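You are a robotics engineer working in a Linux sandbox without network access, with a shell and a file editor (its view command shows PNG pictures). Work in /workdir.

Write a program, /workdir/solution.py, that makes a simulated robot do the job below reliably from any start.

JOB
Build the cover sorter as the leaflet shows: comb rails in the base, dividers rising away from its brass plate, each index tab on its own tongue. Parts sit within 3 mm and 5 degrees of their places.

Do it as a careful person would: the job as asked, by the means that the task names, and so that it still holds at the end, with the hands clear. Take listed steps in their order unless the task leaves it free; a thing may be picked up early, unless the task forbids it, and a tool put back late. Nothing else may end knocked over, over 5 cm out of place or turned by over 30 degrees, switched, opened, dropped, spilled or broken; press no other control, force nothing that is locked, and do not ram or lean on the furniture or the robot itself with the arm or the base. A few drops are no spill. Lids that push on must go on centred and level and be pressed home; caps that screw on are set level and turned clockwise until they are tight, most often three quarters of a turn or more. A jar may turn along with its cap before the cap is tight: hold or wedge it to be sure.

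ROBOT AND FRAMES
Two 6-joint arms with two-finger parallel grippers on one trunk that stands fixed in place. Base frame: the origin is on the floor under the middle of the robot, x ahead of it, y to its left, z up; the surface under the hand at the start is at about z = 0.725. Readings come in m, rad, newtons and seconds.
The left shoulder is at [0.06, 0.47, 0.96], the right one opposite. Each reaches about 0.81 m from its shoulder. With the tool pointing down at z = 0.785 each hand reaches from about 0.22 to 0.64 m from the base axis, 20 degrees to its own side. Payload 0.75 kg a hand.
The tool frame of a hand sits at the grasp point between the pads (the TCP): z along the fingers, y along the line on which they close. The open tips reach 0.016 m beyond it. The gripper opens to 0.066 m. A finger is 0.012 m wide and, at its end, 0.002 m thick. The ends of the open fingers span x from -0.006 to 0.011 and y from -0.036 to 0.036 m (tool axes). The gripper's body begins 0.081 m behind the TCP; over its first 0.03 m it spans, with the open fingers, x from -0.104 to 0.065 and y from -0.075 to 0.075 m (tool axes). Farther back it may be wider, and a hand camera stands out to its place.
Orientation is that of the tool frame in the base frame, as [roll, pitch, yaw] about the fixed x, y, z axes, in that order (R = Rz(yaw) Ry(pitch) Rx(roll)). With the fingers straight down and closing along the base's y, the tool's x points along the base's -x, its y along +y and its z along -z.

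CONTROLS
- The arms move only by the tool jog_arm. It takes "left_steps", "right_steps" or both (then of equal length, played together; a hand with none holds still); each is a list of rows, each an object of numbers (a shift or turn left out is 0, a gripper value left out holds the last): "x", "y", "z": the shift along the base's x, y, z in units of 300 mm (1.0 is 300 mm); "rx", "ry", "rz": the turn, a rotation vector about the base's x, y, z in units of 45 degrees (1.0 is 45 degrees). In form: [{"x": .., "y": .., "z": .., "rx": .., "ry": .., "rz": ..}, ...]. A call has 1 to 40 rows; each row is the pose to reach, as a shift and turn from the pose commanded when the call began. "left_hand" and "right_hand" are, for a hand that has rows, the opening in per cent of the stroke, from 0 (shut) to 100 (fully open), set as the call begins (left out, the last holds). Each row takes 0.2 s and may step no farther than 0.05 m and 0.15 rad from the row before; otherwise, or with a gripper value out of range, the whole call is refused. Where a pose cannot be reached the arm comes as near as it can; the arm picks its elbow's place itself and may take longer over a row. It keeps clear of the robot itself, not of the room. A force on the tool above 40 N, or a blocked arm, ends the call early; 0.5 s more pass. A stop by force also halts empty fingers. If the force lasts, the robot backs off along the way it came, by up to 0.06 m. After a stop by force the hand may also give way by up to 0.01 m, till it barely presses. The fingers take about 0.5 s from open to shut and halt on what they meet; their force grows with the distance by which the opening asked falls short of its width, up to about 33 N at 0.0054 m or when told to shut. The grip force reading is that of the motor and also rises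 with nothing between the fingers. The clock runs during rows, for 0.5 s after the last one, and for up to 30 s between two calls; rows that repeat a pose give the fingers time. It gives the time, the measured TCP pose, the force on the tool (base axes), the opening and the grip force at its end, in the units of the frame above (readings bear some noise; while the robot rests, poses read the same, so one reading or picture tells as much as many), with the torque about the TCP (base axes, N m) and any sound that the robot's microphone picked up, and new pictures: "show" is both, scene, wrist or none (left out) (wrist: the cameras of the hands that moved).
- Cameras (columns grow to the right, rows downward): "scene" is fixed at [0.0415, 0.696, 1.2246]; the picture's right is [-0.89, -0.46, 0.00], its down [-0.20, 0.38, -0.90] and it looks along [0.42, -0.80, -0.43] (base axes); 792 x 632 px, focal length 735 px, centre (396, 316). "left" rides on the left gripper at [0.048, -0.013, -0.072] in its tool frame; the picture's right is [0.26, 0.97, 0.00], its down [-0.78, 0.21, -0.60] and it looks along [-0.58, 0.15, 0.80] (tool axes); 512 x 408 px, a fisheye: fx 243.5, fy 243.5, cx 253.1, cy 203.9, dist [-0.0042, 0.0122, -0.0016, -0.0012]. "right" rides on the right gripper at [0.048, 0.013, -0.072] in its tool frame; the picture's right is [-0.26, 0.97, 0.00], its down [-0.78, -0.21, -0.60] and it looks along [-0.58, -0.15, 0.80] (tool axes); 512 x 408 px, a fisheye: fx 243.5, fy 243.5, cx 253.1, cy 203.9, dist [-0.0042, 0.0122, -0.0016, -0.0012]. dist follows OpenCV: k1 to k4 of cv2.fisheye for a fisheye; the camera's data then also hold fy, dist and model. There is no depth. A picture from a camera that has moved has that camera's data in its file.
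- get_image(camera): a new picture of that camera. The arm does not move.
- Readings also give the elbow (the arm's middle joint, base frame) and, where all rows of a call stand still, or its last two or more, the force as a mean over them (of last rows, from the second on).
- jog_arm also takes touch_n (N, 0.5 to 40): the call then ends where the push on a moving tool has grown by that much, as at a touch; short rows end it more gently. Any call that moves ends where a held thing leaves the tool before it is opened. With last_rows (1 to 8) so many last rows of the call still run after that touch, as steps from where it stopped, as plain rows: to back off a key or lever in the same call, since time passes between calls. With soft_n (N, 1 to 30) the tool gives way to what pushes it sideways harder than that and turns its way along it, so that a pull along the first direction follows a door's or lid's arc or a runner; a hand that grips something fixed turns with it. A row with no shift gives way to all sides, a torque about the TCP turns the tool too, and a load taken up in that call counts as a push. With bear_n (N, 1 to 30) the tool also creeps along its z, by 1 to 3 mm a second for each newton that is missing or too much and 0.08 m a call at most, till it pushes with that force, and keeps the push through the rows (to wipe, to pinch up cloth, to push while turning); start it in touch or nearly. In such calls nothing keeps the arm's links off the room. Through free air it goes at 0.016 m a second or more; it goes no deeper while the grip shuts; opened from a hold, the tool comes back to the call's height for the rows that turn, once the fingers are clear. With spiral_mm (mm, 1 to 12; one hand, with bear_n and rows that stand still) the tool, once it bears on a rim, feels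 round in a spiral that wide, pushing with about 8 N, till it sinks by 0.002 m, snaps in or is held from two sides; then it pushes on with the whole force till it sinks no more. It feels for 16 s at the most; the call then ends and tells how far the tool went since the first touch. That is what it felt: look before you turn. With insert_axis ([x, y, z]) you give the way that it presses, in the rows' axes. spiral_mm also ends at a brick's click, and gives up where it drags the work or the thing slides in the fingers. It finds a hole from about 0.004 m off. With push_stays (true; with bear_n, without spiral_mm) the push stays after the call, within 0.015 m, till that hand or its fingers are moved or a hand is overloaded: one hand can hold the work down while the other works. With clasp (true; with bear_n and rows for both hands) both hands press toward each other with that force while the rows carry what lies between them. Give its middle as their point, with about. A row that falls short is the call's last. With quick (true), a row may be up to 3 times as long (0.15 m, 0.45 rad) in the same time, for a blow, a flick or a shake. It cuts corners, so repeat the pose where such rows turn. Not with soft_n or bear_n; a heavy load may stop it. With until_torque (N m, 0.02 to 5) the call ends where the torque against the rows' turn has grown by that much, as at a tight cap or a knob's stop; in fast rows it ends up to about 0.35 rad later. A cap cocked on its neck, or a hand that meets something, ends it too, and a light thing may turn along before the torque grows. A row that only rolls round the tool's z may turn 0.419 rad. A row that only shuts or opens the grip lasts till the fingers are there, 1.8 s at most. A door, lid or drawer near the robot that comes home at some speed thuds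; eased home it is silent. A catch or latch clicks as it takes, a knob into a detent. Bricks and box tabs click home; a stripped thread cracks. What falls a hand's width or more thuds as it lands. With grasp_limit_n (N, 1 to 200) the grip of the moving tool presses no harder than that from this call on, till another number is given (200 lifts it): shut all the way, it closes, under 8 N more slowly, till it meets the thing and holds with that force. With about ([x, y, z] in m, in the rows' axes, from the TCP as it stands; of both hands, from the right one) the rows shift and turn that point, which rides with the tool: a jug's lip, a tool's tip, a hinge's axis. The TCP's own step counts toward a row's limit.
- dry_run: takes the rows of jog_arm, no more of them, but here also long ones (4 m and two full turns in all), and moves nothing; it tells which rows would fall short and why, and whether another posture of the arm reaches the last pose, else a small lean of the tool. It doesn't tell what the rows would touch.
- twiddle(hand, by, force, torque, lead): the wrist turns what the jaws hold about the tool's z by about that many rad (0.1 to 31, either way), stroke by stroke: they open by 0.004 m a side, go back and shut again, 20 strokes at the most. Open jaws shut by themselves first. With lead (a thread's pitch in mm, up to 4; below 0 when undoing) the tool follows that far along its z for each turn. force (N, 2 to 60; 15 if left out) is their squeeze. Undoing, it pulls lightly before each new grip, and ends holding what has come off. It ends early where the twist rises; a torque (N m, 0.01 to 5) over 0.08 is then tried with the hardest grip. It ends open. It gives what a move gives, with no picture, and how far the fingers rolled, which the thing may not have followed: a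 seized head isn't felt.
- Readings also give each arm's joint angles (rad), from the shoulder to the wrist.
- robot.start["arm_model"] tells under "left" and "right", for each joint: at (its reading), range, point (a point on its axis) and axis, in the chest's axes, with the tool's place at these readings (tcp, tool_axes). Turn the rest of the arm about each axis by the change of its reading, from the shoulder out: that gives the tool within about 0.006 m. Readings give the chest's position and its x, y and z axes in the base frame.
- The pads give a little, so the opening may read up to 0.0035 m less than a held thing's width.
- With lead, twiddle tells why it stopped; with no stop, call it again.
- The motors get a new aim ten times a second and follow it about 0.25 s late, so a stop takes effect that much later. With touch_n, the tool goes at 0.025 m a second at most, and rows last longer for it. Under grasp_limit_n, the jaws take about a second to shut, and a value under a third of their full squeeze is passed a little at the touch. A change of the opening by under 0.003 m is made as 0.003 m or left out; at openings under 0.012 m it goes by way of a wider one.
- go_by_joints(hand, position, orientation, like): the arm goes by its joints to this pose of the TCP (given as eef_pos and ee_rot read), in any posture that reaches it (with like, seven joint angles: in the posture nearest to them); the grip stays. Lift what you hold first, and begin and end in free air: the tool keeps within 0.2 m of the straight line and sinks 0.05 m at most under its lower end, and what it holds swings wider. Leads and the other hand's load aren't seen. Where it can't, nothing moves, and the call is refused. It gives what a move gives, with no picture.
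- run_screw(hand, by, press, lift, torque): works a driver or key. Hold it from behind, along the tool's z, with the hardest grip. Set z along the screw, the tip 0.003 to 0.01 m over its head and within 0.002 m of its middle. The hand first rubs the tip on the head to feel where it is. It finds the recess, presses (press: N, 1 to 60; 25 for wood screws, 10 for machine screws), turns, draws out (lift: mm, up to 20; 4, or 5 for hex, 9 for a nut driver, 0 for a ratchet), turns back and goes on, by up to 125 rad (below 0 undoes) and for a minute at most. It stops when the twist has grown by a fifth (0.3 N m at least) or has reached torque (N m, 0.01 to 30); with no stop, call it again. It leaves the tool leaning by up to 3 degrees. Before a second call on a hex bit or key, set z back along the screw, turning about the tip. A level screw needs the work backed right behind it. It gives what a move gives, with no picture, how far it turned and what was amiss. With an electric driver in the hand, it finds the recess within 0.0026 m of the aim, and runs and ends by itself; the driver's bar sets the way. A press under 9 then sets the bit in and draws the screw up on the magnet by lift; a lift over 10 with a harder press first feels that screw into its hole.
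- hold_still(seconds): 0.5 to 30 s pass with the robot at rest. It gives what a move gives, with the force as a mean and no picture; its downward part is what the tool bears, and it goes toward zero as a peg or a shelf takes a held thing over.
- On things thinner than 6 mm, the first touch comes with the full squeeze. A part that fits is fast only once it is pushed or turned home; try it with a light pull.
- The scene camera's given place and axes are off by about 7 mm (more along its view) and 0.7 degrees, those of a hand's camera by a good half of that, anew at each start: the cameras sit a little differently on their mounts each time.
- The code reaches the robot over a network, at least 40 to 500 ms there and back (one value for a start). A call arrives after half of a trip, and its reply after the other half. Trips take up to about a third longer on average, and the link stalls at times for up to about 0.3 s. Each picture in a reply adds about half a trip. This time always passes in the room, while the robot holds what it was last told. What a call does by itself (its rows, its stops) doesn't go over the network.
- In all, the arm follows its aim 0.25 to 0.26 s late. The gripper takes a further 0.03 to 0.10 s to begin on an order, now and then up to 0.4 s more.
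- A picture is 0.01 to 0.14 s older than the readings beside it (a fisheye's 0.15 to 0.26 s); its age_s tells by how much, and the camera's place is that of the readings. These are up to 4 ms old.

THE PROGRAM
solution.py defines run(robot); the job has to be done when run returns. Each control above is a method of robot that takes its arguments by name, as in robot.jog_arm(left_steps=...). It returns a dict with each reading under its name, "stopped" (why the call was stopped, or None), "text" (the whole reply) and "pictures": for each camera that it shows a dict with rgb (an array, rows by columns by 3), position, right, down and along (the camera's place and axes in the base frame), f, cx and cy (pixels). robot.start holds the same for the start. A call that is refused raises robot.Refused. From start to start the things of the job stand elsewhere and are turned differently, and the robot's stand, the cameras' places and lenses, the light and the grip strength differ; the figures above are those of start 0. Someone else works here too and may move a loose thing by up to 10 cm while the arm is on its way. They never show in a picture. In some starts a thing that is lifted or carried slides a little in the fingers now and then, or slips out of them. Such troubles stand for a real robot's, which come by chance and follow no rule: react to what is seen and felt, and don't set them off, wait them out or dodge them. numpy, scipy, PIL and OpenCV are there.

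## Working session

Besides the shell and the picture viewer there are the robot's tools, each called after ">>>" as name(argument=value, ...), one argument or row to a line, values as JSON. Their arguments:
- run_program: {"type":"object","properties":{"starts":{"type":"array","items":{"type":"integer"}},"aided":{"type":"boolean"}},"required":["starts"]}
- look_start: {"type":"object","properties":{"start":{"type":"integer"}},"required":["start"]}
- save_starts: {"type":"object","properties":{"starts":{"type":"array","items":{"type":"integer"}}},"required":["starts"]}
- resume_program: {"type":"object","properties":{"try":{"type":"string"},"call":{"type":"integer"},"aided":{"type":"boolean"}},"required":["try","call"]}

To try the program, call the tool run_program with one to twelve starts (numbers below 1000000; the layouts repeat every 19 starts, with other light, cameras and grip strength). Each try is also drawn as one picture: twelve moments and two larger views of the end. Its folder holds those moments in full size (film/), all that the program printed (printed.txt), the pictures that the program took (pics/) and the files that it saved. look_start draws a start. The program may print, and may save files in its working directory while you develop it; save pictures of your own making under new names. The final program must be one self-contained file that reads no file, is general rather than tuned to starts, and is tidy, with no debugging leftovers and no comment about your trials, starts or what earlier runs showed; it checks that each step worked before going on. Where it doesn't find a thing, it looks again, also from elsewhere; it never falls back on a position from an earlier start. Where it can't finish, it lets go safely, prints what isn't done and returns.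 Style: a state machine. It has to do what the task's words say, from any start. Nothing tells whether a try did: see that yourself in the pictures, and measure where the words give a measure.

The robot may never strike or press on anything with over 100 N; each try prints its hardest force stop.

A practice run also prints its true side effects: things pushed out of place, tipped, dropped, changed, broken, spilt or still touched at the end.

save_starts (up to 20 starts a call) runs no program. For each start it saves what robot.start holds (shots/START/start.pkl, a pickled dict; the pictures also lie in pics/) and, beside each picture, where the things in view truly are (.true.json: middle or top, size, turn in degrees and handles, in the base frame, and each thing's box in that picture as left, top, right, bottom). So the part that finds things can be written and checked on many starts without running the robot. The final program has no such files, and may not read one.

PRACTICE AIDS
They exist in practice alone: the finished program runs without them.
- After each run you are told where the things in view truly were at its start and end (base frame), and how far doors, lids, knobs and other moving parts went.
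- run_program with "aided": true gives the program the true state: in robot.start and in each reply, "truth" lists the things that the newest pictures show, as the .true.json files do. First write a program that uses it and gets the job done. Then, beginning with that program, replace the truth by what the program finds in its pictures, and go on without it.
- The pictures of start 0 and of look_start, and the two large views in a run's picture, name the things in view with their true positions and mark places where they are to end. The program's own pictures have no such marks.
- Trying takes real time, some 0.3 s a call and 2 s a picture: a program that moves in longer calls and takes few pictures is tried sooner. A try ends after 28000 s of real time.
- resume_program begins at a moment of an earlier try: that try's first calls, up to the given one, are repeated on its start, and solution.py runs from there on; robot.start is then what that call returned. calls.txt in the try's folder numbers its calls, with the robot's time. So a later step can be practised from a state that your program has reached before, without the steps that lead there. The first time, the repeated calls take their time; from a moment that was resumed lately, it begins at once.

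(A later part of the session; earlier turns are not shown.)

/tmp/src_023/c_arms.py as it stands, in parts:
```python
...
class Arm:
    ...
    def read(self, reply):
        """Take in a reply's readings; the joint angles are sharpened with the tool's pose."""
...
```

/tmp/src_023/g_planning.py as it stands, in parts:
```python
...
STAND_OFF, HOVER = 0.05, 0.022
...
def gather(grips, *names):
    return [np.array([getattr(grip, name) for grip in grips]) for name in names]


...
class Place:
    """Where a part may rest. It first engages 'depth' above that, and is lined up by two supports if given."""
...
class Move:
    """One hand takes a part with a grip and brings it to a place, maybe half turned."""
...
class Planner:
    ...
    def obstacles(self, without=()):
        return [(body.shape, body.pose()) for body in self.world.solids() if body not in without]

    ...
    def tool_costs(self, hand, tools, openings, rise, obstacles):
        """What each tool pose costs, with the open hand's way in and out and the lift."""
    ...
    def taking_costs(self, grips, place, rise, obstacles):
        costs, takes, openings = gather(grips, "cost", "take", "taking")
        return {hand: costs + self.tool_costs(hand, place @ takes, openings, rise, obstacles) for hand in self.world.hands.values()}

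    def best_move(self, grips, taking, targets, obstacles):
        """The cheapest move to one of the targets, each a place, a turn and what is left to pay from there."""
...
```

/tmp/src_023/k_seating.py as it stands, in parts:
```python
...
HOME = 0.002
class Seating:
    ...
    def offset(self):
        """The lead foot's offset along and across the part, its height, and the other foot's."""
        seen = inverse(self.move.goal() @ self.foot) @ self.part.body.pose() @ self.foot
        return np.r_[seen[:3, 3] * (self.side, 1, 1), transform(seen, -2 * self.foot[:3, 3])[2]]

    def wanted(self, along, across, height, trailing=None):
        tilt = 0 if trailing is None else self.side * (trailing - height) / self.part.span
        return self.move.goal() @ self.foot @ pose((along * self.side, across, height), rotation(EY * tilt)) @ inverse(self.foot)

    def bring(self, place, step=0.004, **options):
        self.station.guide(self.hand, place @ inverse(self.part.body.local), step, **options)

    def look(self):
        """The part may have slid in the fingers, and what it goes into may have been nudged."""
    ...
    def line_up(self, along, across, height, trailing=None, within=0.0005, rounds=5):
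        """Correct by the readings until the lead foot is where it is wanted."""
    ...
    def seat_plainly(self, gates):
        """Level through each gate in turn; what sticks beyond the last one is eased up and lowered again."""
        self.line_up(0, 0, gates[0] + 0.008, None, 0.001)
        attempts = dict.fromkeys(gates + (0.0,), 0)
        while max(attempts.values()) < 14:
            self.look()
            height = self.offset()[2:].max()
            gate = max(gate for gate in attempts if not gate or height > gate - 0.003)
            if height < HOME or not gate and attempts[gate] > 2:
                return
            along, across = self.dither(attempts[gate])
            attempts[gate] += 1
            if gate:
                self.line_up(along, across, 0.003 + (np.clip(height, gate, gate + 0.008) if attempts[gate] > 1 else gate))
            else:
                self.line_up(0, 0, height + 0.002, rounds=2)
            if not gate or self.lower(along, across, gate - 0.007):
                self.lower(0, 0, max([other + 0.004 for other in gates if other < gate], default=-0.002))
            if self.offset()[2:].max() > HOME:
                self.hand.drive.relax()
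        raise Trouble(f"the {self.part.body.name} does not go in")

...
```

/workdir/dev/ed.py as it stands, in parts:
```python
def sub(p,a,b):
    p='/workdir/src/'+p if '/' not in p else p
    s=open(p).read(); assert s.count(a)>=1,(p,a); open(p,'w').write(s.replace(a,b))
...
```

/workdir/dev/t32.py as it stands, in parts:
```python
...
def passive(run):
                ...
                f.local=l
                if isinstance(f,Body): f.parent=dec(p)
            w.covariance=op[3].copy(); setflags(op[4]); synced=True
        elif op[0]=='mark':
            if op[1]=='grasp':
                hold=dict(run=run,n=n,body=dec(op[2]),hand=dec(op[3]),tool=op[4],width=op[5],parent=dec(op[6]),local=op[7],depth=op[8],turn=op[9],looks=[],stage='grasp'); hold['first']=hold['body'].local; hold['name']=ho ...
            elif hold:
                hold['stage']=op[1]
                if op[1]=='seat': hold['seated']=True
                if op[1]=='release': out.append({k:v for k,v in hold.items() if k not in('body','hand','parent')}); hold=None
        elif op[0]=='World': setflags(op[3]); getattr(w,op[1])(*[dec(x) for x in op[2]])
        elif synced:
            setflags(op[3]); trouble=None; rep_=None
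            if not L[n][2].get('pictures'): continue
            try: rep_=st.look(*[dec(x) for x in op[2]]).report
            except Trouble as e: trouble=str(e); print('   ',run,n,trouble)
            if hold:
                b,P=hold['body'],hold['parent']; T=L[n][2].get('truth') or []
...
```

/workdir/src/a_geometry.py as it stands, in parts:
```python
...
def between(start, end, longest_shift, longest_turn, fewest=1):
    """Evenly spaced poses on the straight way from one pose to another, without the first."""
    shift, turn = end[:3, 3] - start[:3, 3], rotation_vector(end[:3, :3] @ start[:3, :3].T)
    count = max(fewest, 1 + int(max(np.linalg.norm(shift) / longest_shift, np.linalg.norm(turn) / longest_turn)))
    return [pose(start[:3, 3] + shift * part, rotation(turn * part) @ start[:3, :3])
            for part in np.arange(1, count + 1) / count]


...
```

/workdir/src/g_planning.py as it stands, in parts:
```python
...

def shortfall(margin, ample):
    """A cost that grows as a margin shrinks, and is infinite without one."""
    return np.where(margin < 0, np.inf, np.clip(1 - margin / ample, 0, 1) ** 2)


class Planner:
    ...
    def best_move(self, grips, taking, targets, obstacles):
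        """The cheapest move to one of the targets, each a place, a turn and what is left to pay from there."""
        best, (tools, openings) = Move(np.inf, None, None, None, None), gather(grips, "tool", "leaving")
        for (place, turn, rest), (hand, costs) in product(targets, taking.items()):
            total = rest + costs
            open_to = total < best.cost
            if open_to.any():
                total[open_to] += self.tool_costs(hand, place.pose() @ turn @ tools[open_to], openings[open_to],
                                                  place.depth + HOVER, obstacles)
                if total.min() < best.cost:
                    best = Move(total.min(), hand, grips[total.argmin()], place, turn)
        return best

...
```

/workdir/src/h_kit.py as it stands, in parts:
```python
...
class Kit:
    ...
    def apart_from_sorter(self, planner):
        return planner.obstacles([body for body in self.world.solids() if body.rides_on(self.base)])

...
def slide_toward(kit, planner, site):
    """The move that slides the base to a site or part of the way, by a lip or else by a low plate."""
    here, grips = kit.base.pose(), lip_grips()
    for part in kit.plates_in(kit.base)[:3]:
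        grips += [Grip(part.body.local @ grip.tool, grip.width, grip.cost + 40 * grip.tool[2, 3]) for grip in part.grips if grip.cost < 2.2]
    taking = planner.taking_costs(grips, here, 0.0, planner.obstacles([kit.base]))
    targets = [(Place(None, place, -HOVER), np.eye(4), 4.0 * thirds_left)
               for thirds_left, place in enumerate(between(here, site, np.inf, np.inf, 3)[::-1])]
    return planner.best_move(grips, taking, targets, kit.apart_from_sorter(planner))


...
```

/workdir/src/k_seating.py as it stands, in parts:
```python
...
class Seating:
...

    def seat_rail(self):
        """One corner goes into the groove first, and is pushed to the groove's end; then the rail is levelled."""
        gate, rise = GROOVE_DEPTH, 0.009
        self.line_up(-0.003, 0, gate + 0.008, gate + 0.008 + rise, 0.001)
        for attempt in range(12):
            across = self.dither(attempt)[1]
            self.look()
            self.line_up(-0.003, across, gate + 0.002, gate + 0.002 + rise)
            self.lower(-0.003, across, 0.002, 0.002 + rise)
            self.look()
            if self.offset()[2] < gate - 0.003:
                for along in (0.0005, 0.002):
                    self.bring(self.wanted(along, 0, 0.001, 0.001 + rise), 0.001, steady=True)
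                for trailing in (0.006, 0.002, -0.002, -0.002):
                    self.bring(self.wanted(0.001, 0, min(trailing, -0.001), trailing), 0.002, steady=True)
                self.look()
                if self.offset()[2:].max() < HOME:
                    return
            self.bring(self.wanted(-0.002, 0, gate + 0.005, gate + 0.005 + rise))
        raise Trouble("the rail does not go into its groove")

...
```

```bash
cd /workdir; cat src/j_scout.py; cat dev/dv.py; cat build.sh
```

```text
# --------------------------------------------------------------------------------------
# Scouting: pictures from above, and the kit found in them
# --------------------------------------------------------------------------------------
# Where each hand looks from: x, y, z, and the heading and lean of the tool in degrees.
LOOKOUTS = {
    "left": ((0.34, 0.06, 1.04, 180, -8), (0.27, 0.12, 1.02, 180, 5), (0.42, 0.16, 1.03, 180, -20),
             (0.48, 0.32, 1.03, 180, -20), (0.38, 0.36, 1.03, 180, -5)),
    "right": ((0.36, -0.10, 1.06, 180, -8), (0.38, -0.26, 1.08, 180, -8), (0.42, -0.26, 1.08, 90, 0)),
}
GOOD_FIT = 0.62
BRASS_HALF_WIDTH = 0.035
TAB_MARKS = ((TAB_SIZE[1] / 2, 0.019, EY), (-TAB_SIZE[1] / 2, 0.019, -EY), (0, 0, -EZ))


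class Scout:
    def __init__(self, station, kit):
        self.station, self.world, self.kit = station, station.world, kit
        self.shots = []
        self.rounds = 0

    def _keep(self, shot):
        """What the hand holds will have moved on by the time the picture is searched."""
        held = self.station.held_by(shot.hand)
        shot.picture.blot([transform(inverse(shot.camera.pose()), body.corners()) for body in held])
        self.shots.append(shot)

    def survey(self):
        """Take new pictures of the table, each round from somewhat other places."""
        self.shots = []
        for hand in self.station.hands:
            self.station.make_way_for(hand)
            for *place, heading, lean in LOOKOUTS[hand.name]:
                x, y, turn = self.world.random.uniform(-1, 1, 3) * min(self.rounds, 1)
                tool = tool_pose(place + 0.03 * np.array((x, y, 0)), np.radians(heading + 25 * turn), np.radians(lean))
                if hand.arm.leeway(hand.arm.solve(tool)) > 0:
                    self.station.travel(hand, tool, opening=None if self.station.held_by(hand) else FULL_OPENING)
                    self._keep(self.station.shoot(hand))
        self.rounds += 1

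    def look_closer(self, point, direction, distance=0.22):
        """Add a near shot of a point, from about this direction."""
        station = self.station
        hand, tool = station.planner.viewpoint([hand for hand in station.hands if not station.held_by(hand)], point, direction, distance)
        if hand is not None:
            station.make_way_for(hand)
            station.travel(hand, tool, opening=FULL_OPENING)
            self._keep(station.look(hand))

    def _best_shots(self, body, count):
        """The shots that show the most of a body's edges."""
        def shown(shot):
            picture = shot.placed()
            pixels, seen = picture.view(transform(body.pose(), body.shape.points[::8]))
            return seen.sum() / np.linalg.norm(body.pose()[:3, 3] - picture.eye[:3, 3])

        return sorted(self.shots, key=shown, reverse=True)[:count]

    def review(self, bodies):
        """What has been found tells more exactly from where each picture was taken."""
        for shot in self._best_shots(bodies[0], len(self.shots)):
            self.station.study([shot], [body for body in self.station.nearby(shot) if body.root() in bodies])

    def _fit(self, body, shots, doubt=None):
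        """The share of the edges of a body, and of what rides on it, that these shots bear out."""
        shares, counts = np.array([self.station.study([shot], [], {body: doubt}, 0.4)[body] for shot in shots]).T
        return shares @ counts / max(counts.sum(), 1)

    def _still_there(self, body):
        return body.present and self._settle(body, [partial(self._fit, body, self._best_shots(body, 3), NUDGED)])

    def _settle(self, body, trials):
        """Keep the best of some trials, each of which sets a body down and returns how well it fits."""
        before, was_present, best = self.world.snapshot(), body.present, (GOOD_FIT, None)
        body.present = True
        for trial in trials:
            best = max(best, (trial(), self.world.snapshot()), key=lambda outcome: outcome[0])
            self.world.restore(before)
        self.world.restore(best[1] or before)
        body.present = was_present or best[1] is not None
        return best[1] is not None

    def _try_at(self, body, place, spreads):
        self.world.put(body, place, None, spreads)
        return self._fit(body, self._best_shots(body, 3))

    def _try_base_in(self, shot, place):
        """The place is trusted as the camera saw it, wherever that camera truly was."""
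        base = self.kit.base
        with self.station.back_at(shot):
            self.world.put(base, inverse(shot.picture.eye) @ place, shot.camera, (0.012, 0.012, 0.04, 0.1, 0.1, 0.06))
            self.world.attach(base, None)
        self.world.impose(base, None, upright(*base.pose()[:2, 3], TABLE_Z, yaw_of(base.pose())), on_table(1, 1))
        return self._fit(base, [shot] + [other for other in self._best_shots(base, 3) if other is not shot][:2])

    def find_base(self):
        """A base that was known before is taken to have turned by less than a quarter turn."""
        base, found = self.kit.base, []
        if not self._still_there(base):
            template, yaws = self.kit.template(base), yaw_of(base.pose()) + np.arange(-np.pi / 2, np.pi / 2, 0.05)
            for shot in self.shots:
                found += [(score, shot, place) for score, place in Overview([shot.placed()]).match(template, yaws, 2)]
            found.sort(key=lambda match: -match[0])
            if not self._settle(base, [partial(self._try_base_in, shot, place) for _, shot, place in found[:5]]):
                return False
        self.review([base])
        return True

    def _brass(self, side):
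        """The evidence that the middle of the base's front or back is yellower than its flanks."""
        along = np.linspace(-0.09, 0.09, 61)
        middle, flanks = np.abs(along) < BRASS_HALF_WIDTH - 0.006, np.abs(along) > BRASS_HALF_WIDTH + 0.007
        face = np.array([(x, side * (BASE_SIZE[1] / 2 + 0.001), z) for z in (0.006, 0.012) for x in along])
        evidence = 0.0
        for shot in self.shots:
            picture = shot.placed()
            pixels, seen = picture.view(transform(self.kit.base.pose(), face), self.world.solids())
            on_plate, beside = seen & np.tile(middle, 2), seen & np.tile(flanks, 2)
            if on_plate.sum() > 10 and beside.sum() > 10:
                run, rise = pixels[31] - pixels[29], pixels[91] - pixels[30]
                expected = min(0.26, 0.07 + 0.1 * abs(np.linalg.det((run, rise))) / np.linalg.norm(run))
                yellow = picture.lookup(picture.tints(), pixels) @ (-0.55, -1)
                evidence += (np.median(yellow[on_plate]) - np.median(yellow[beside]) - expected / 2) * expected / 0.055 ** 2
        return evidence

    def find_front(self):
        """Turn the base's frame so that the brass plate is at its front; look closer till that is plain."""
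        base, looks = self.kit.base, Counter()
        while True:
            evidence = {side: self._brass(side) for side in (-1, 1)}
            if abs(evidence[-1] - evidence[1]) > 10 or sum(looks.values()) == 4:
                break
            side = min(evidence, key=lambda side: (looks[side], side * base.pose()[0, 1]))
            looks[side] += 1
            self.look_closer(transform(base.pose(), (0, side * (BASE_SIZE[1] / 2 + 0.002), BASE_SIZE[2] / 2)),
                             base.pose()[:3, :3] @ (0, side, 0.9))
        if evidence[1] > evidence[-1]:
            self.world.turn_frame(base, EITHER_WAY[1])
        return abs(evidence[-1] - evidence[1]) > 4

    def _overview(self, sought):
        return Overview([shot.placed() for shot in self.shots], [body for body in self.world.solids() if not body.rides_on(sought)])

    def find_rack(self, rack):
        if self._still_there(rack):
            return True
        matches = self._overview(rack).match(self.kit.template(rack), np.arange(0, 2 * np.pi, 0.05), 8)
        return self._settle(rack, [partial(self._try_at, rack, place, on_table(0.005, 0.04)) for _, place in matches])

    def _colour_of(self, body):
        """The colour that a block's faces clearly show, if any."""
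        points, normals = body.shape.face_points()
        votes = Counter()
        for shot in self._best_shots(body, 3):
            picture, placed = shot.placed(), transform(body.pose(), points)
            pixels, seen = picture.view(placed, self.world.solids())
            to_eye = transform(inverse(body.pose()), picture.eye[:3, 3]) - points
            weights = seen * np.maximum(0, (to_eye * normals).sum(axis=1)) / np.linalg.norm(to_eye, axis=1) ** 3
            votes.update({colour: weights @ picture.likeness(colour, pixels) for colour in ("table", *TAB_COLOURS[1:])})
        (colour, most), (_, second) = votes.most_common(2)
        return colour if most > 1.15 * second else None

    def _try_part_at(self, part, place, spreads):
        fit = self._try_at(part.body, place, spreads)
        return fit if not part.is_tab or self._colour_of(part.body) == part.colour else 0.0

    def _tab_matches(self, tab):
        """Places that look like a tab; one that was lost may also be lying, and is likelier near where it was."""
        overview, lost = self._overview(tab.body), tab.lost_at is not None
        matches = [(score - lost * 0.3 * np.linalg.norm((place - tab.body.pose())[:2, 3]), place) for lying in {False, lost}
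                   for score, place in overview.match(tab_template(tab.colour, lying), np.arange(0, np.pi, 0.15), 6)]
        matches.sort(key=lambda match: -match[0])
        return [place for score, place in matches if score > matches[0][0] - 0.2]

    def find_tab(self, tab):
        if self._still_there(tab.body):
            return True
        self.world.attach(tab.body, None)
        found = self._settle(tab.body, [partial(self._try_part_at, tab, place, on_table(0.003, 0.15)) for place in self._tab_matches(tab)])
        if tab.body.present:
            tab.place = Place(None, tab.body.pose())
        return found

    def _fallen(self, part, near, count=6000):
        """Guesses at how a part lies: a tab anyhow, where its colour is; a plate the more astray the farther it fell."""
        random, shape = self.world.random, part.body.shape
        if part.is_tab:
            points = random.choice([place[:3, 3] for place in [near] + self._tab_matches(part)], count)
            return tumbled(shape, shape.bounds.mean(axis=0), points, 0.012 * random.standard_normal((count, 3)),
                           random.uniform(0, np.pi, count), random.choice((0, np.pi / 2), count), random.choice(LEVELS[:2], count))
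        astray = max(1.0, (near[2, 3] - TABLE_Z - 0.03) / 0.04)
        return tumbled(shape, np.zeros(3), near[:3, 3], astray * random.standard_t(3, (count, 3)) * (0.005, 0.018, 0),
                       yaw_of(near) + 0.05 * astray * random.standard_t(2, count),
                       np.clip(random.uniform(-2, 2, count) * astray, -np.pi / 2, np.pi / 2), random.choice(LEVELS[::2], count))

    def _search_near(self, part, near):
        """Look closely from all round; the seats thereabouts and the likeliest ways to lie compete."""
        body, known, first = part.body, self.world.solids(), len(self.shots)
        point = np.r_[near[:2, 3], TABLE_Z + body.shape.bounds[1, 2] / 2]
        for angle in self.world.random.uniform(0, np.pi) + np.arange(3) * 2 * np.pi / 3:
            self.look_closer(point, np.array((np.cos(angle), np.sin(angle), 1.2)), 0.2 + 0.3 * part.span)
        remainders = [Remainder(shot.placed(), known, part.colour) for shot in self.shots[first:] or self.shots]
        turns = (0.03, 0.03, 0.03) if part.is_tab else (0.03, 0.015, 0.015)
        trials = [partial(self._try_part_at, part, place, (0.002, 0.002, 0.002, *turns))
                  for place in likeliest_poses(body.shape, self._fallen(part, near), remainders, known, self.world.random)]
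        trials += [partial(self._try_part_at, part, seat.pose() @ turn, (0.001 + 0.04 * part.span, 0.001, 0.001, *np.multiply(turns, 0.5)))
                   for seat, turn in product([part.home] + self.kit.free_seats(part), EITHER_WAY)
                   if np.linalg.norm(seat.pose()[:2, 3] - point[:2]) < 0.07]
        return self._settle(body, trials)

    def _marks(self, body, place):
        """How uneven a tab looks where, at this pose, it would have its lettering and its socket."""
        total = 0.0
        for shot, (y, z, normal) in product(self._best_shots(body, 3), TAB_MARKS):
            picture, line = shot.placed(), transform(place, [(x, y, z) for x in np.linspace(-0.012, 0.012, 25)])
            pixels, seen = picture.view(line, self.world.solids())
            to_eye = picture.eye[:3, 3] - line[12]
            facing = place[:3, :3] @ normal @ to_eye / np.linalg.norm(to_eye)
            unevenness = np.log(picture.lookup(picture.features[..., 0], pixels) + 20).std()
            total += seen.all() * max(0.0, facing - 0.2) * (min(unevenness, 0.15) - 0.04)
        return total

    def find_lost(self, part):
        """Search where a part was last known to be, and for a tab also where there is its colour."""
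        hints = [] if part.lost_at is None else [part.lost_at]
        if part.is_tab:
            matches = self._tab_matches(part)
            hints = matches[:1] + hints + matches[1:2]
        if not any(self._search_near(part, near) for near in hints):
            return False
        if part.is_tab:
            flipped = part.body.pose() @ pose(EZ * TAB_SIZE[2], rotation(EX * np.pi))
            self.world.put(part.body, max(part.body.pose(), flipped, key=partial(self._marks, part.body)), None, np.repeat((0.001, 0.03), 3))
        self.kit.regain(part)
        return True
# dev helpers: load src, build a world from truth, overlays
import glob, pickle, json, sys, time
for _f in sorted(glob.glob('/workdir/src/*.py')): exec(compile(open(_f).read(),_f,'exec'))
sys.path.insert(0,'/workdir/dev')
from mont import mont
np.set_printoptions(precision=4,suppress=True,linewidth=190)
class _Pic(dict):
    def __getitem__(s,k):
        v=dict.__getitem__(s,k); return cv2.imdecode(v,1) if k=='rgb' and v.ndim<3 else v
def load(run):
    f=open(sorted(glob.glob(f'/workdir/runs/{run}*'))[0]+'/log.pkl','rb'); L=[]
    while True:
        try: e=pickle.load(f)
        except Exception: break
        L+=e if isinstance(e,list) else [e]
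    for e in L:
        if e[2].get('pictures'): e[2]['pictures']={c:_Pic(p) for c,p in e[2]['pictures'].items()}
    return L
def overlay(w,pic,cam,bodies=None,z=2,mask=True):
    im=cv2.resize(pic.rgb[...,::-1].copy(),None,fx=z,fy=z,interpolation=cv2.INTER_CUBIC)
    if mask:
        cs,_=cv2.findContours(cv2.resize(pic.usable,None,fx=z,fy=z,interpolation=cv2.INTER_NEAREST),cv2.RETR_LIST,cv2.CHAIN_APPROX_SIMPLE); cv2.drawContours(im,cs,-1,(0,0,255),1)
    s=Sighting(pic,cam,bodies if bodies is not None else [b for b in w.solids() if len(b.shape.points)],w.solids(),spacing=5)
    for u in s.pixels: cv2.circle(im,tuple((((u+.5)*z-.5)*8).round().astype(int)),7,(255,255,0),-1,cv2.LINE_AA,3)
    return im
def rectify(pic,Tc,M,xr,yr,res):
    xs=np.arange(xr[0],xr[1],res); ys=np.arange(yr[1],yr[0],-res)
    P=xs[None,:,None]*EX+ys[:,None,None]*EY
    U=pic.project(transform(inverse(Tc)@M,P)).astype(np.float32)
    return cv2.remap(np.ascontiguousarray(pic.rgb[...,::-1]),U[...,0],U[...,1],cv2.INTER_CUBIC)
def rep(r): return ' '.join(f'{b.name}:{a:.2f}/{n}' for b,(a,n) in r.items() if n>=12)
def true_things(seed):
    T={}
    for c in ['scene','left','right']:
        for t in json.load(open(f'/workdir/shots/{seed%19}/pics/000_{c}.true.json'))['things']: T[(t['name'],tuple(t['centre']))]=t
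    return list(T.values())
def tpose(t): return upright(t['centre'][0],t['centre'][1],t['foot_top_z'][0],np.radians(t['yaw']))
def truth_world(start,seed,racks=True):
    arms={h:Arm(h,start) for h in('left','right')}; w=World(arms); T=true_things(seed); B={}
    for h,H in w.hands.items():
        H.camera=w.add(h+'cam',None,inverse(arms[h].forward(arms[h].joints))@Picture(start['pictures'][h]).given_pose,H,MOUNT_SPREAD)
        f=w.add('fingers',finger_shape(H.arm.opening),np.eye(4),H,[2e-4]*3+[1e-3]*3); f.present=False; w.fr=w.observe(Picture(start['pictures'][h]),H.camera,[f])
    B['base']=w.add('base',base_shape(),tpose([t for t in T if 'base' in t['name']][0]),None,on_table(.0005,.006))
    R=[tpose(t) for t in T if 'rail' in t['name']]; c=(R[0][:3,3]+R[1][:3,3])/2
    B['rrack']=w.add('rrack',block_shape(RAIL_RACK_SIZE),upright(c[0],c[1],TABLE_Z,yaw_of(R[0])),None,on_table(.0005,.006))
    for k,s in enumerate((-1,1)): B[f'rail{k}']=w.add(f'rail{k}',rail_shape(),pose((0,s*RAIL_RACK_PITCH/2,RACK_FLOOR)),B['rrack'],(.001,.001,.0002,.005,.001,.003))
    D=[tpose(t) for t in T if 'divider' in t['name']]; c=np.mean([d[:3,3] for d in D],0)
    B['drack']=w.add('drack',block_shape(DIVIDER_RACK_SIZE),upright(c[0],c[1],TABLE_Z,yaw_of(D[0])),None,on_table(.0005,.006))
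    for k,r in enumerate(RACK_ORDER): B[f'd{r}']=w.add(f'd{r}',divider_shape(r),pose((0,(k-3)*DIVIDER_RACK_PITCH,RACK_FLOOR)),B['drack'],(.001,.001,.0002,.005,.001,.003))
    for t in T:
        if 'tab' in t['name']: n=t['name'].split()[0]; B[n]=w.add(n,block_shape(TAB_SIZE),tpose(t),None,on_table(.0005,.006))
    for b in B.values(): b.present=True
    return arms,w,B
def unpick(path):
    class U(pickle.Unpickler):
        def persistent_load(s,pid): return None
    return U(open(path,'rb')).load()
#!/bin/bash
# usage: build.sh [experiment files...]  (with logging wrapper) | build.sh final
cd /workdir
if [ "$1" = final ]; then cat src/*.py > solution.py; else cat src/*.py "$@" dev/logwrap.py > solution.py; fi
python -c "compile(open('solution.py').read(),'solution.py','exec')"
```

```bash
cd /workdir; cat src/f_finding.py; ls ops; ps aux | grep t31 | head -4
```

```text
# --------------------------------------------------------------------------------------
# Finding things: templates are slid and turned over a grid that covers the table
# --------------------------------------------------------------------------------------
CELL = 0.003
GRID = np.dstack(np.meshgrid(np.arange(0.12, 0.84, CELL), np.arange(-0.57, 0.63, CELL), indexing="ij"))


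def grid_at(height):
    return np.dstack([GRID, np.full(GRID.shape[:2], TABLE_Z + height)])


def grid_lookup(values, points):
    cells = np.rint((points[..., :2] - GRID[0, 0]) / CELL).astype(int)
    return values[np.clip(cells[..., 0], 0, len(GRID) - 1), np.clip(cells[..., 1], 0, GRID.shape[1] - 1)]


class Template:
    """Points on the top edges of a thing that stands on the table, and groups of points of known colour."""

    def __init__(self, placed_shapes, spacing, probes, blur):
        edges = []
        for shape, local in placed_shapes:
            on_top = (shape.normals_a[:, 2] > 0.9) & (shape.strides >= spacing)
            on_top &= shape.points[:, 2] > shape.bounds[1, 2] - 0.011
            edges.append(np.c_[transform(local, shape.points[on_top]), shape.directions[on_top] @ local[:3, :3].T])
        edges = np.concatenate(edges)
        self.edges = [(edge[:3], np.arctan2(edge[4], edge[3])) for edge in edges]
        self.probes, self.blur = probes, blur
        self.room = 0.8 * placed_shapes[0][0].bounds[1, :2].min()


class Overview:
    """Some pictures, laid over the grid at any height; where known things stand, nothing else is sought."""

    UNSEEN = 0.3

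    def __init__(self, pictures, known=()):
        self.pictures, self.known = pictures, known
        self.room = np.min([np.ones(GRID.shape[:2])] + [
            body.shape.distance(transform(inverse(body.pose()), grid_at(0.015)), 0.1) for body in known], axis=0)
        self.maps = {}

    def _blend(self, height, fits):
        """The mean over the pictures, the sharper ones counting more, of some measures of the cells' pixels."""
        points, total, weight = grid_at(height), 0.01 * self.UNSEEN, np.full(GRID.shape[:2], 0.01)
        for picture in self.pictures:
            pixels, seen = picture.view(points, self.known)
            along_x, along_y = np.gradient(pixels, axis=(0, 1))
            sharpness = np.abs(along_x[..., 0] * along_y[..., 1] - along_x[..., 1] * along_y[..., 0])
            seen &= sharpness > 0.8
            values = fits(picture, pixels[seen], along_x[seen], along_y[seen])
            layers = np.zeros((len(values), *seen.shape), np.float32)
            layers[:, seen] = values * sharpness[seen]
            total, weight = total + layers, weight + seen * sharpness
        return (total / weight).astype(np.float32)

    def colour_map(self, height, colour):
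        key = (round(height, 3), colour)
        if key not in self.maps:
            self.maps[key] = self._blend(key[0], lambda picture, pixels, *_: [picture.likeness(colour, pixels)])[0]
        return self.maps[key]

    def edge_map(self, height, angle, blur):
        """How well each cell fits an edge that runs at about this angle."""
        def fits(picture, pixels, along_x, along_y):
            tangents = [np.cos(turn) * along_x + np.sin(turn) * along_y for turn in np.arange(8) * np.pi / 8]
            return [np.exp(-0.5 * (picture.edge_distance(pixels, tangent[:, ::-1] * (-1, 1)) / blur) ** 2) for tangent in tangents]

        key = (round(height, 3), blur)
        if key not in self.maps:
            self.maps[key] = self._blend(key[0], fits)
        return self.maps[key][int(np.rint(angle * 8 / np.pi)) % 8]

    def match(self, template, yaws, count):
        """The best few places of a template, each with its score from 0 to 1."""
        rows, columns = GRID.shape[:2]
        scores = np.zeros((len(yaws), rows, columns), np.float32)
        for score, yaw in zip(scores, yaws):
            turn = rotation(EZ * yaw)
            edges = [(point, self.edge_map(point[2], angle + yaw, template.blur)) for point, angle in template.edges]
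            colours = [[(point, self.colour_map(point[2], colour)) for point in points] for colour, points in template.probes.items()]
            score += self.room > template.room
            for group in [edges] + colours:
                total = np.zeros_like(score)
                for point, values in group:
                    i, j = np.rint((turn @ point)[:2] / CELL).astype(int)
                    total[max(0, -i):rows - max(0, i), max(0, -j):columns - max(0, j)] += \
                        values[max(0, i):rows - max(0, -i), max(0, j):columns - max(0, -j)]
                score *= total / len(group)
        found = []
        for _ in range(count):
            k, i, j = np.unravel_index(scores.argmax(), scores.shape)
            found.append((scores[k, i, j] ** (1 / (1 + len(template.probes))), upright(*GRID[i, j], TABLE_Z, yaws[k])))
            scores[np.abs(wrap(yaws - yaws[k])) < 0.5, max(0, i - 4):i + 5, max(0, j - 4):j + 5] = 0
        return found


def piece_template(placed_shapes, colour):
    """A board, with the plates of a colour that stand in it."""
    (board, _), *plates = placed_shapes
    tops = [transform(local, (x, 0, shape.boxes[0, 1, 2])) for shape, local in plates for x in (np.arange(6) - 2.5) * SLOT_PITCH]
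    bare = [(x, y, 1) * board.bounds[1] for x in (-0.7, 0, 0.7) for y in (-0.8, 0, 0.8)]
    return Template(placed_shapes, 0.016, {colour: tops or bare}, 3.0)


def tab_template(colour, lying):
    length, width, height = np.take(TAB_SIZE, (0, 2, 1) if lying else (0, 1, 2))
    top = [(x, 0, height) for x in (-0.012, -0.006, 0, 0.006, 0.012)]
    around = [(0.03 * np.cos(angle), 0.022 * np.sin(angle), 0) for angle in np.arange(8) * np.pi / 4]
    return Template([(block_shape((length, width, height)), np.eye(4))], 0.004, {colour: top, "table": around}, 1.5)


class Tabletop:
    """What pictures tell of the table apart from the kit: its front edge, free room and clutter.

    Clutter is taken to be the taller the broader it is. White is sunlit table, unless it adjoins broad clutter.
    """

    def __init__(self, pictures, solids):
        points = grid_at(0.0)
        seen, green, white, plain = np.zeros((4, *GRID.shape[:2]))
        for picture in pictures:
            pixels, in_view = picture.view(points, solids)
            in_view &= np.linalg.norm(points - picture.eye[:3, 3], axis=2) < 0.62
            colours = picture.lookup(picture.smooth, pixels)
            bleached = (colours.min(axis=2) > GLARE - 35) & (colours[..., 1] < colours[..., ::2].max(axis=2) + 4)
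            seen += in_view
            green += in_view & ~bleached & (picture.likeness("table", pixels) > 0.3)
            white += in_view & bleached
            plain += in_view & (picture.lookup(picture.edge_distances().min(axis=0), pixels) > 2.5)
        green, bare, plain, seen = green > 0.4 * seen, green + white > 0.4 * seen, plain > 0.4 * seen, seen > 0
        self.edge = GRID[np.argmax(green.sum(axis=1) > 0.3 * green.sum(axis=1).max()), 0, 0]
        under_kit = np.any([body.shape.distance(transform(inverse(body.pose()), points), 0.02) < 0.02
                            for body in solids], axis=0)
        on_table = GRID[..., 0] > self.edge + 0.01
        clutter, rough, other = (cv2.morphologyEx((seen & on_table & ~under_kit & ~kind).astype(np.uint8), cv2.MORPH_OPEN, square(4))
                                 for kind in (bare, plain, green))
        broad = cv2.morphologyEx(cv2.morphologyEx(clutter, cv2.MORPH_CLOSE, square(15)), cv2.MORPH_OPEN, square(12))
        clutter |= other & cv2.dilate(broad, square(41))
        inside = CELL * cv2.distanceTransform(cv2.morphologyEx(clutter, cv2.MORPH_CLOSE, square(9)), cv2.DIST_L2, 3)
        heights = cv2.dilate(np.where(inside > 0, np.minimum(0.02 + 2 * inside, 0.28), 0), square(5))
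        behind_tall_things = np.maximum.accumulate(heights * (heights > 0.14), axis=0)
        self.heights = TABLE_Z + np.maximum(heights, behind_tall_things)
        free = on_table & (seen | under_kit) & (clutter | rough == 0)
        self.room = CELL * cv2.distanceTransform(free.astype(np.uint8), cv2.DIST_L2, 3)


# --------------------------------------------------------------------------------------
# Finding a part that has fallen: many poses are tried on what the known things leave unexplained
# --------------------------------------------------------------------------------------
LEVELS = TABLE_Z + np.array((0, BASE_SIZE[2], RAIL_RACK_SIZE[2], DIVIDER_RACK_SIZE[2]))


class Remainder:
    """A picture without the edges of the known things, with how far off those things are."""

    def __init__(self, picture, known, colour):
        self.picture, self.usable = copy(picture), picture.usable
        pixels = np.dstack(np.meshgrid(np.arange(picture.width), np.arange(picture.height)))
        rays, explained = picture.rays(pixels.reshape(-1, 2)), np.zeros_like(picture.usable)
        self.colour, self.depth = picture.likeness(colour, pixels), np.full(explained.shape, np.inf)
        for body in known:
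            eye = inverse(body.pose()) @ picture.eye
            self.depth = np.minimum(self.depth, body.shape.depth(eye[:3, 3], rays @ eye[:3, :3].T).reshape(explained.shape))
            on_edges, seen = picture.view(transform(body.pose(), body.shape.points), known)
            explained[tuple(np.rint(on_edges[seen]).astype(int).T[::-1])] = 1
        self.picture.leave_out(cv2.dilate(explained, square(3)))

    def _view(self, seen_from, points, *normals):
        """For each pose, the pixels of a shape's points, and how squarely their faces are seen."""
        placed = transform_by_each(seen_from, points)
        pixels, distances = self.picture.project(placed), np.linalg.norm(placed, axis=2)
        facing = np.max([-(placed * (normal @ np.swapaxes(seen_from[:, :3, :3], 1, 2))).sum(axis=2) for normal in normals], axis=0)
        in_front = (distances < self.picture.lookup(self.depth, pixels) + 0.004) & (self.picture.lookup(self.usable, pixels) > 0)
        return pixels, in_front * np.maximum(facing, 0) / distances

    def support(self, shape, poses, blur):
        """How much of a shape's edges and colour the picture bears out at each pose, less what it does not."""
        seen_from, some = inverse(self.picture.eye) @ poses, shape.strides >= np.ptp(shape.points[:, 0]) / 14
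        pixels, seen = self._view(seen_from, shape.points[some], shape.normals_a[some], shape.normals_b[some])
        further = self.picture.project(transform_by_each(seen_from, shape.points[some] + 0.001 * shape.directions[some]))
        fit = np.exp(-0.5 * (self.picture.edge_distance(pixels, (further - pixels)[..., ::-1] * (-1, 1)) / blur) ** 2)
        edges = ((fit - 0.4) * (seen > 0) * self.picture.lookup(self.picture.usable, pixels)).mean(axis=1)
        points, normals = shape.face_points()
        areas = np.abs(normals) @ (1 / np.ptp(shape.bounds, axis=0))
        pixels, seen = self._view(seen_from, points, normals)
        return edges + 0.5 * ((self.picture.lookup(self.colour, pixels) - 0.4) * seen) @ areas / areas.sum()


def tumbled(shape, pivot, point, shifts, yaws, rolls, levels):
    """Poses of a shape that is rolled about its length and turned, with a pivot near a point, and rests on a level."""
    poses = np.tile(np.eye(4), (len(yaws), 1, 1))
    poses[:, :3, :3] = axis_rotation(2, yaws) @ axis_rotation(0, rolls)
    poses[:, :3, 3] = point + (axis_rotation(2, yaws) @ shifts[..., None])[..., 0] - poses[:, :3, :3] @ pivot
    poses[:, 2, 3] += levels - transform_by_each(poses, shape.corners())[..., 2].min(axis=1)
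    return poses


def resting_pose(shape, place):
    """The pose at which a shape rests squarely on a level, if it is very near one."""
    middle, (rolls, levels) = shape.bounds.mean(axis=0), np.transpose(list(product(np.arange(4) * np.pi / 2, LEVELS)))
    poses = tumbled(shape, middle, transform(place, middle), np.zeros(3), np.full(len(rolls), yaw_of(place)), rolls, levels)
    offs = np.abs(transform_by_each(poses, shape.corners()) - transform(place, shape.corners())).max(axis=(1, 2))
    return poses[offs.argmin()] if offs.min() < 0.005 else None


def likeliest_poses(shape, poses, remainders, known, random):
    """From many guesses, the few poses that fit best, clear of the table and the known things."""
    middle, sizes = shape.bounds.mean(axis=0), np.ptp(shape.bounds, axis=0)
    levers = np.r_[np.ones(3), np.sqrt(sizes @ sizes - sizes ** 2) / 2]
    outline = shape.points[shape.strides >= sizes[0] / 14]
    for blur in 7 * 0.8 ** np.arange(10):
        scores = np.mean([remainder.support(shape, poses, blur) for remainder in remainders], axis=0)
        placed = transform_by_each(poses, outline)
        gaps = np.min([placed[..., 2] - TABLE_Z] + [body.shape.distance(transform(inverse(body.pose()), placed), 0.002)
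                                                    for body in known], axis=0)
        poses = poses[np.argsort(-scores + 0.5 * (gaps < -0.001).mean(axis=1))]
        reach, best = transform_by_each(poses[:600], shape.corners()), []
        for k in range(len(reach)):
            if len(best) < 80 and (np.abs(reach[best] - reach[k]).max(axis=(1, 2)) > 0.0012 * blur).all():
                best.append(k)
        poses = poses[best]
        steps = random.standard_normal((len(poses) * 20, 6)) * 0.0006 * blur / levers
        poses = np.r_[poses, np.repeat(poses, 20, axis=0) @ pose(middle) @ np.array([nudge(step) for step in steps]) @ pose(-middle)]
    return poses[:3]
022_start14.pkl
022_start15.pkl
023_start17.pkl
023_start29.pkl
023_start85.pkl
agent    15392  0.0  0.0   4320  2688 ?        S    18:42   0:00 grep t31
```

```bash
cd /workdir; cat dev/ed.py; cat > /tmp/p1.py <<'EOF'
import sys; sys.path.insert(0,'/workdir/dev')
from ed import *
sub('h_kit','''    taking = planner.taking_costs(grips, here, 0.0, planner.obstacles([kit.base]))
    targets = [(Place(None, place, -HOVER), np.eye(4), 4.0 * thirds_left)
               for thirds_left, place in enumerate(between(here, site, np.inf, np.inf, 3)[::-1])]
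    return planner.best_move(grips, taking, targets, kit.apart_from_sorter(planner))
''','''    (tools, openings), obstacles = gather(grips, "tool", "leaving"), kit.apart_from_sorter(planner)
    best, steps = NO_MOVE, between(here, site, 0.015, 0.05)
    for hand, costs in planner.taking_costs(grips, here, 0.0, planner.obstacles([kit.base])).items():
        for number, place in enumerate(steps, 1):
            open_to, total = np.isfinite(costs), costs + 12 * (1 - number / len(steps))
            if open_to.any():
                total[open_to] += planner.tool_costs(hand, place @ tools[open_to], openings[open_to], 0.0, obstacles)
                costs[np.isinf(total)] = np.inf
            if total.min() < best.cost:
                best = Move(total.min(), hand, grips[total.argmin()], Place(None, place), np.eye(4))
    return best
''')
sub('g_planning','''def shortfall(margin, ample):''','''NO_MOVE = Move(np.inf, None, None, None, None)


def shortfall(margin, ample):''')
sub('g_planning','''best, (tools, openings) = Move(np.inf, None, None, None, None), gather''','''best, (tools, openings) = NO_MOVE, gather''')
sub('k_seating','''                if self.offset()[2:].max() < HOME:
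                    return
            self.bring(self.wanted(-0.002''','''                if self.is_home(attempt):
                    return
            self.bring(self.wanted(-0.002''')
sub('k_seating','''    def seat_rail(self):''','''    def is_home(self, stalls):
        """A part that keeps stopping at much the same height is given the benefit of the doubt."""
        return self.offset()[2:].max() < HOME + 0.001 * min(stalls, 2)

    def seat_rail(self):''')
EOF
python /tmp/p1.py; grep -n "move.cost +=" src/*.py; ls ops
```

```text
def sub(p,a,b):
    p='/workdir/src/'+p if '/' not in p else p
    s=open(p).read(); assert s.count(a)>=1,(p,a); open(p,'w').write(s.replace(a,b))
def between_(p,a,b,new):
    p='/workdir/src/'+p if '/' not in p else p
    s=open(p).read(); i=s.index(a); j=s.index(b,i) if b else len(s); open(p,'w').write(s[:i]+new+s[j:])
src/g_planning.py:196:                move.cost += self.cost_from(grips, spot, move.turn, targets, obstacles)
022_start14.pkl
022_start15.pkl
023_start17.pkl
023_start29.pkl
023_start85.pklTraceback (most recent call last):
  File "/tmp/p1.py", line 3, in <module>
    sub('h_kit','''    taking = planner.taking_costs(grips, here, 0.0, planner.obstacles([kit.base]))
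    ~~~^^^^^^^^^^^^^^^^^^^^^^^^^^^^^^^^^^^^^^^^^^^^^^^^^^^^^^^^^^^^^^^^^^^^^^^^^^^^^^^^^^^^^^^^^^^^^^
        targets = [(Place(None, place, -HOVER), np.eye(4), 4.0 * thirds_left)
        ^^^^^^^^^^^^^^^^^^^^^^^^^^^^^^^^^^^^^^^^^^^^^^^^^^^^^^^^^^^^^^^^^^^^^
    ...<12 lines>...
        return best
        ^^^^^^^^^^^
    ''')
    ^^^^
  File "/workdir/dev/ed.py", line 3, in sub
    s=open(p).read(); assert s.count(a)>=1,(p,a); open(p,'w').write(s.replace(a,b))
      ~~~~^^^
FileNotFoundError: [Errno 2] No such file or directory: '/workdir/src/h_kit'
```

```bash
cd /workdir; sed -i "s/sub('h_kit'/sub('h_kit.py'/; s/sub('g_planning'/sub('g_planning.py'/; s/sub('k_seating'/sub('k_seating.py'/" /tmp/p1.py; python /tmp/p1.py; export OMP_NUM_THREADS=1; time python dev/t32.py base.0 "pass" 023_start85; python dev/t33.py -v base
```

```text
    023_start85 727 the yellow tab is not where it should be
== base 15
  rail      2 air mean [ 0.18 -0.24  0.25] rms [0.19 0.29 0.37] max [0.24 0.40 0.52] | seated med [ 0.82 -0.10 -0.19] mad [0.47 0.18 0.76] fit 0.87 0.97
  divider   7 air mean [-0.22  0.24  0.31] rms [0.42 0.47 0.50] max [0.87 0.78 0.96] | seated med [-0.99  0.53 -0.00] mad [0.88 1.22 0.18] fit 0.86 0.94
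       023_start85 564 blue tab [ 0.56 -0.76 -1.80] [ 0.32  0.27 -0.90] slid [-0.39  0.42  0.09]
  face      5 air mean [ 0.13 -0.21 -0.67] rms [0.65 0.63 0.90] max [1.00 0.86 1.80] | seated med [ 0.11 -0.20 -0.21] mad [0.19 0.31 0.33] fit 0.79 0.93
real	2m51.508s
user	1m56.571s
sys	0m2.843s
```

```bash
cd /workdir; python - <<'EOF'
s=open('dev/t32.py').read()
s=s.replace("""                if op[1]=='seat': hold['seated']=True
                if op[1]=='release': out.append({k:v for k,v in hold.items() if k not in('body','hand','parent')}); hold=None""","""                if op[1]=='seat': out.append({k:v for k,v in hold.items() if k not in('body','hand','parent')}); hold=None""")
open('dev/t32.py','w').write(s)
EOF
ls ops; ps aux | grep t31 | head -4; cat /tmp/r1.out | tail -3; cat /tmp/r2.out | tail -3
```

```text
022_start14.pkl
022_start15.pkl
022_start16.pkl
023_start17.pkl
023_start29.pkl
023_start85.pkl
res_base.0.pkl
agent    15452  0.0  0.0   4320  2652 ?        S    18:46   0:00 grep t31
search: the yellow tab is not found
not done: the yellow tab is not in its place
023_start85 1622
dropped orange tab 34
lift: the orange tab has slipped out of the fingers
022_start16 1355
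```

```bash
cd /workdir; cat > /tmp/p2.py <<'EOF'
import sys; sys.path.insert(0,'/workdir/dev')
from ed import *
sub('k_seating.py','''        """Level through each gate in turn; what sticks beyond the last one is eased up and lowered again."""
        self.line_up(0, 0, gates[0] + 0.008, None, 0.001)
        attempts = dict.fromkeys(gates + (0.0,), 0)
        while max(attempts.values()) < 14:
            self.look()
            height = self.offset()[2:].max()
            gate = max(gate for gate in attempts if not gate or height > gate - 0.003)
            if height < HOME or not gate and attempts[gate] > 2:
                return
''','''        """Level through each gate in turn. What sticks beyond the last one is eased up and lowered again, then drawn out."""
        self.line_up(0, 0, gates[0] + 0.008, None, 0.001)
        attempts = dict.fromkeys(gates + (0.0,), 0)
        while max(attempts.values()) < 14:
            self.look()
            if self.is_home(attempts[0.0] - 1):
                return
            height = self.offset()[2:].max()
            gate = max((gate for gate in gates if height > gate - 0.003), default=0.0 if attempts[0.0] < 3 else gates[-1])
''')
sub('k_seating.py','HOME + 0.001 * min(stalls, 2)','HOME + 0.001 * np.clip(stalls, 0, 2)')
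EOF
python /tmp/p2.py; sleep 420; ls ops; ps aux | grep t31 | head -4
```

```text
022_start14.pkl
022_start15.pkl
022_start16.pkl
022_start44.pkl
023_start10.pkl
023_start17.pkl
023_start18.pkl
023_start29.pkl
023_start85.pkl
res_base.0.pkl
agent    15483  0.0  0.0   4320  2688 ?        S    18:54   0:00 grep t31
```

```bash
cd /workdir; cat > dev/bench.sh <<'EOF'
#!/bin/bash
# usage: bench.sh TAG "overrides" [TAG "overrides" ...]
cd /workdir; export OMP_NUM_THREADS=1
RUNS=${RUNS:-"023_start85 022_start14 022_start15 022_start16 022_start44 023_start17"}
while [ $# -gt 0 ]; do t=$1; o=$2; shift 2; rm -f ops/res_$t.*; for r in $RUNS; do printf '%s\0%s\0%s\0' "$t.$r" "$o" "$r"; done; done | xargs -0 -n3 -P2 python dev/t32.py
EOF
chmod +x dev/bench.sh; (dev/bench.sh base pass rad "TAB_RADIUS=.0008" all "TAB_RADIUS=.0008;EDGE_SPREAD=.0002;EDGE_LEEWAY=.0006;WIDE_OPEN=.02" > /tmp/bench1.out 2>&1 &) ; sleep 570; ls ops
```

```text
022_start14.pkl
022_start15.pkl
022_start16.pkl
022_start44.pkl
023_start10.pkl
023_start17.pkl
023_start18.pkl
023_start29.pkl
023_start85.pkl
res_base.022_start14.pkl
res_base.022_start15.pkl
res_base.022_start16.pkl
res_base.023_start17.pkl
res_base.023_start85.pkl
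```

```bash
cd /workdir; cat src/*.py > /tmp/all.py; python -m pyflakes /tmp/all.py 2>&1 | head; awk '{print length}' /tmp/all.py | sort -n | awk '{a[$1>130?">130":($1>120?">120":"ok")]++} END{for(k in a)print k,a[k]}'; python - <<'EOF'
import ast,re,collections
s=open('/tmp/all.py').read(); t=ast.parse(s)
words=collections.Counter(re.findall(r'[A-Za-z_][A-Za-z_0-9]*',s))
for n in ast.walk(t):
    if isinstance(n,(ast.FunctionDef,ast.ClassDef)) and words[n.name]<2: print('def',n.name)
    if isinstance(n,ast.Name) and isinstance(n.ctx,ast.Store) and words[n.id]<2: print('name',n.id)
    if isinstance(n,ast.Attribute) and isinstance(n.ctx,ast.Store) and words[n.attr]<2: print('attr',n.attr)
EOF
grep -n "\.force" /tmp/all.py; wc /tmp/all.py
```

```text
python3.13: No module named pyflakes
>120 54
>130 21
ok 2542
def search
def choose
def approach
def grasp
def carry
def release
def inspect
def recover
def replan
def let_go
attr force
595:        self.force = np.array(reply[self.name + "_wrist_force"])
  2617  15617 139417 /tmp/all.py
```

```bash
cd /workdir; sleep 500; python dev/t33.py -v base rad; cat /tmp/bench1.out
```

```text
== base 110
       022_start16 99 comb rail [-1.91  0.27 -0.75] [ 0.54  0.67 -0.84] slid [-0.08  0.02  0.42]
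  rail     15 air mean [-0.03  0.08 -0.38] rms [0.88 0.45 0.62] max [1.91 1.05 1.19] | seated med [ 0.52  0.02 -0.42] mad [0.91 0.89 0.61] fit 0.88 0.95
       022_start15 219 divider 6 [-1.33 -1.18  1.84] [-1.15  0.94  1.42] slid [-1.42 -0.05  8.75]
  divider  42 air mean [ 0.14 -0.17  0.52] rms [0.69 0.58 0.81] max [1.33 1.35 1.84] | seated med [-0.28  0.49  0.18] mad [0.72 0.78 0.41] fit 0.93 0.94
       022_start15 482 green tab [-0.59  0.27 -1.71] [-0.13 -0.07 -0.62] slid [-0.17  0.31  0.23]
       022_start15 621 blue tab [ 0.71 -0.93 -2.15] [-0.32 -0.05 -1.19] slid [-0.36  0.21 -0.17]
       022_start16 565 blue tab [-0.30 -1.33 -2.48] [-0.80  0.29 -1.64] slid [-0.16 -0.07  0.48]
       022_start16 591 purple tab [-0.26  1.73 -0.45] [ 0.26 -0.32 -0.42] slid [-0.73 -0.06  0.79]
       023_start85 564 blue tab [ 0.56 -0.76 -1.80] [ 0.32  0.27 -0.90] slid [-0.39  0.42  0.09]
  face     28 air mean [ 0.14 -0.13 -0.94] rms [0.73 0.74 1.14] max [1.55 1.73 2.48] | seated med [-0.01  0.05 -0.62] mad [0.51 0.32 0.49] fit 0.81 0.95
       022_start15 586 blue tab [-0.16  2.37 -0.62] [ 0.10  2.30 -0.52] slid [-0.23  0.15  0.99]
       022_start15 787 orange tab [ 1.55  2.10 -3.54] [ 0.23  1.08 -2.93] slid [-2.85  0.97  3.09]
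       022_start16 530 green tab [-0.19  1.65 -1.03] [-0.20  0.86 -1.01] slid [-0.60 -0.08  0.57]
       022_start44 580 purple tab [ 0.45 -1.65 -0.48] [-0.42 -0.85 -0.39] slid [ 0.43  0.20 -0.81]
       022_start44 610 purple tab [-0.43 -1.83 -0.45] [-0.32 -1.27 -0.79] slid [ 0.23 -0.03  0.53]
       022_start44 673 red tab [-0.29 -1.99  0.66] [-0.47 -2.03 -0.64] slid [0.36 0.08 0.31]
       023_start17 586 green tab [-0.38 -3.22 -2.56] [-0.69 -2.37 -1.64] slid [-1.09  0.22  1.44]
       023_start17 657 blue tab [-0.06  0.94  4.17] [0.01 0.60 4.91] slid [ 3.50 -0.01 -4.86]
       023_start17 726 red tab [ 0.66  2.06 -1.36] [ 0.02  1.80 -0.38] slid [-0.48  0.32 -0.70]
       023_start17 755 orange tab [  0.06   1.43 -11.17] [-1.85  0.23 -2.18] slid [-4.68  0.01  7.33]
       023_start85 669 yellow tab [-0.35 -3.27 -5.54] [-0.21  2.40  4.03] slid [-2.64  0.13  4.46]
  ends     15 air mean [ 0.10 -0.14 -1.57] rms [0.58 1.87 3.65] max [ 1.55  3.27 11.17] | seated med [-0.21 -0.18 -0.63] mad [0.46 1.54 0.68] fit 0.91 0.94
== rad 110
       022_start16 99 comb rail [-1.69  0.25 -0.73] [ 0.60  0.66 -0.81] slid [-0.00  0.00  0.27]
  rail     15 air mean [-0.03  0.09 -0.35] rms [0.83 0.45 0.63] max [1.69 1.04 1.16] | seated med [ 0.54  0.02 -0.39] mad [0.83 0.77 0.45] fit 0.87 0.95
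       022_start15 219 divider 6 [-1.29 -1.18  1.73] [-0.99  0.94  1.31] slid [-1.47 -0.05  8.82]
       022_start15 306 divider 4 [ 0.07 -0.59  1.77] [0.43 0.44 0.86] slid [-0.33  0.04 -0.64]
       023_start85 493 divider 1 [-1.26 -1.02 -2.92] [-3.17 -0.47 -0.73] slid [ 0.44 -0.44  3.65]
  divider  42 air mean [ 0.12 -0.15  0.45] rms [0.72 0.59 0.93] max [1.42 1.35 2.92] | seated med [-0.22  0.70  0.20] mad [0.79 0.65 0.63] fit 0.92 0.94
       022_start15 682 purple tab [ 0.54 -0.72 -1.77] [-0.03 -0.10 -1.66] slid [-0.29  0.12  0.41]
       022_start16 591 purple tab [-0.46  1.78 -0.03] [-0.50 -0.26 -0.31] slid [-0.27 -0.01  0.41]
       022_start44 482 blue tab [-0.10  0.04 -2.04] [ 0.74  0.14 -1.23] slid [-0.23  0.21 -0.09]
  face     28 air mean [ 0.19 -0.13 -0.33] rms [0.66 0.69 0.89] max [1.40 1.78 2.04] | seated med [-0.04  0.00  0.07] mad [0.53 0.38 0.73] fit 0.82 0.96
       022_start15 586 blue tab [-0.16  1.88 -0.66] [ 0.13  1.79 -0.55] slid [0.07 0.11 0.74]
       022_start44 711 red tab [ 0.58  0.32 -2.06] [-0.60 -0.59 -1.72] slid [-1.36  0.02 -0.57]
  ends     14 air mean [ 0.01 -0.05 -0.27] rms [0.41 0.86 0.88] max [0.70 1.88 2.06] | seated med [-0.32 -0.27  0.12] mad [0.41 0.48 1.06] fit 0.91 0.94
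    023_start85 727 the yellow tab is not where it should be
    023_start17 369 the base is not where it should be
    022_start15 839 the orange tab is not where it should be
    022_start16 693 the red tab is not where it should be
    023_start17 369 the base is not where it should be
    022_start44 498 the blue tab is not where it should be
```

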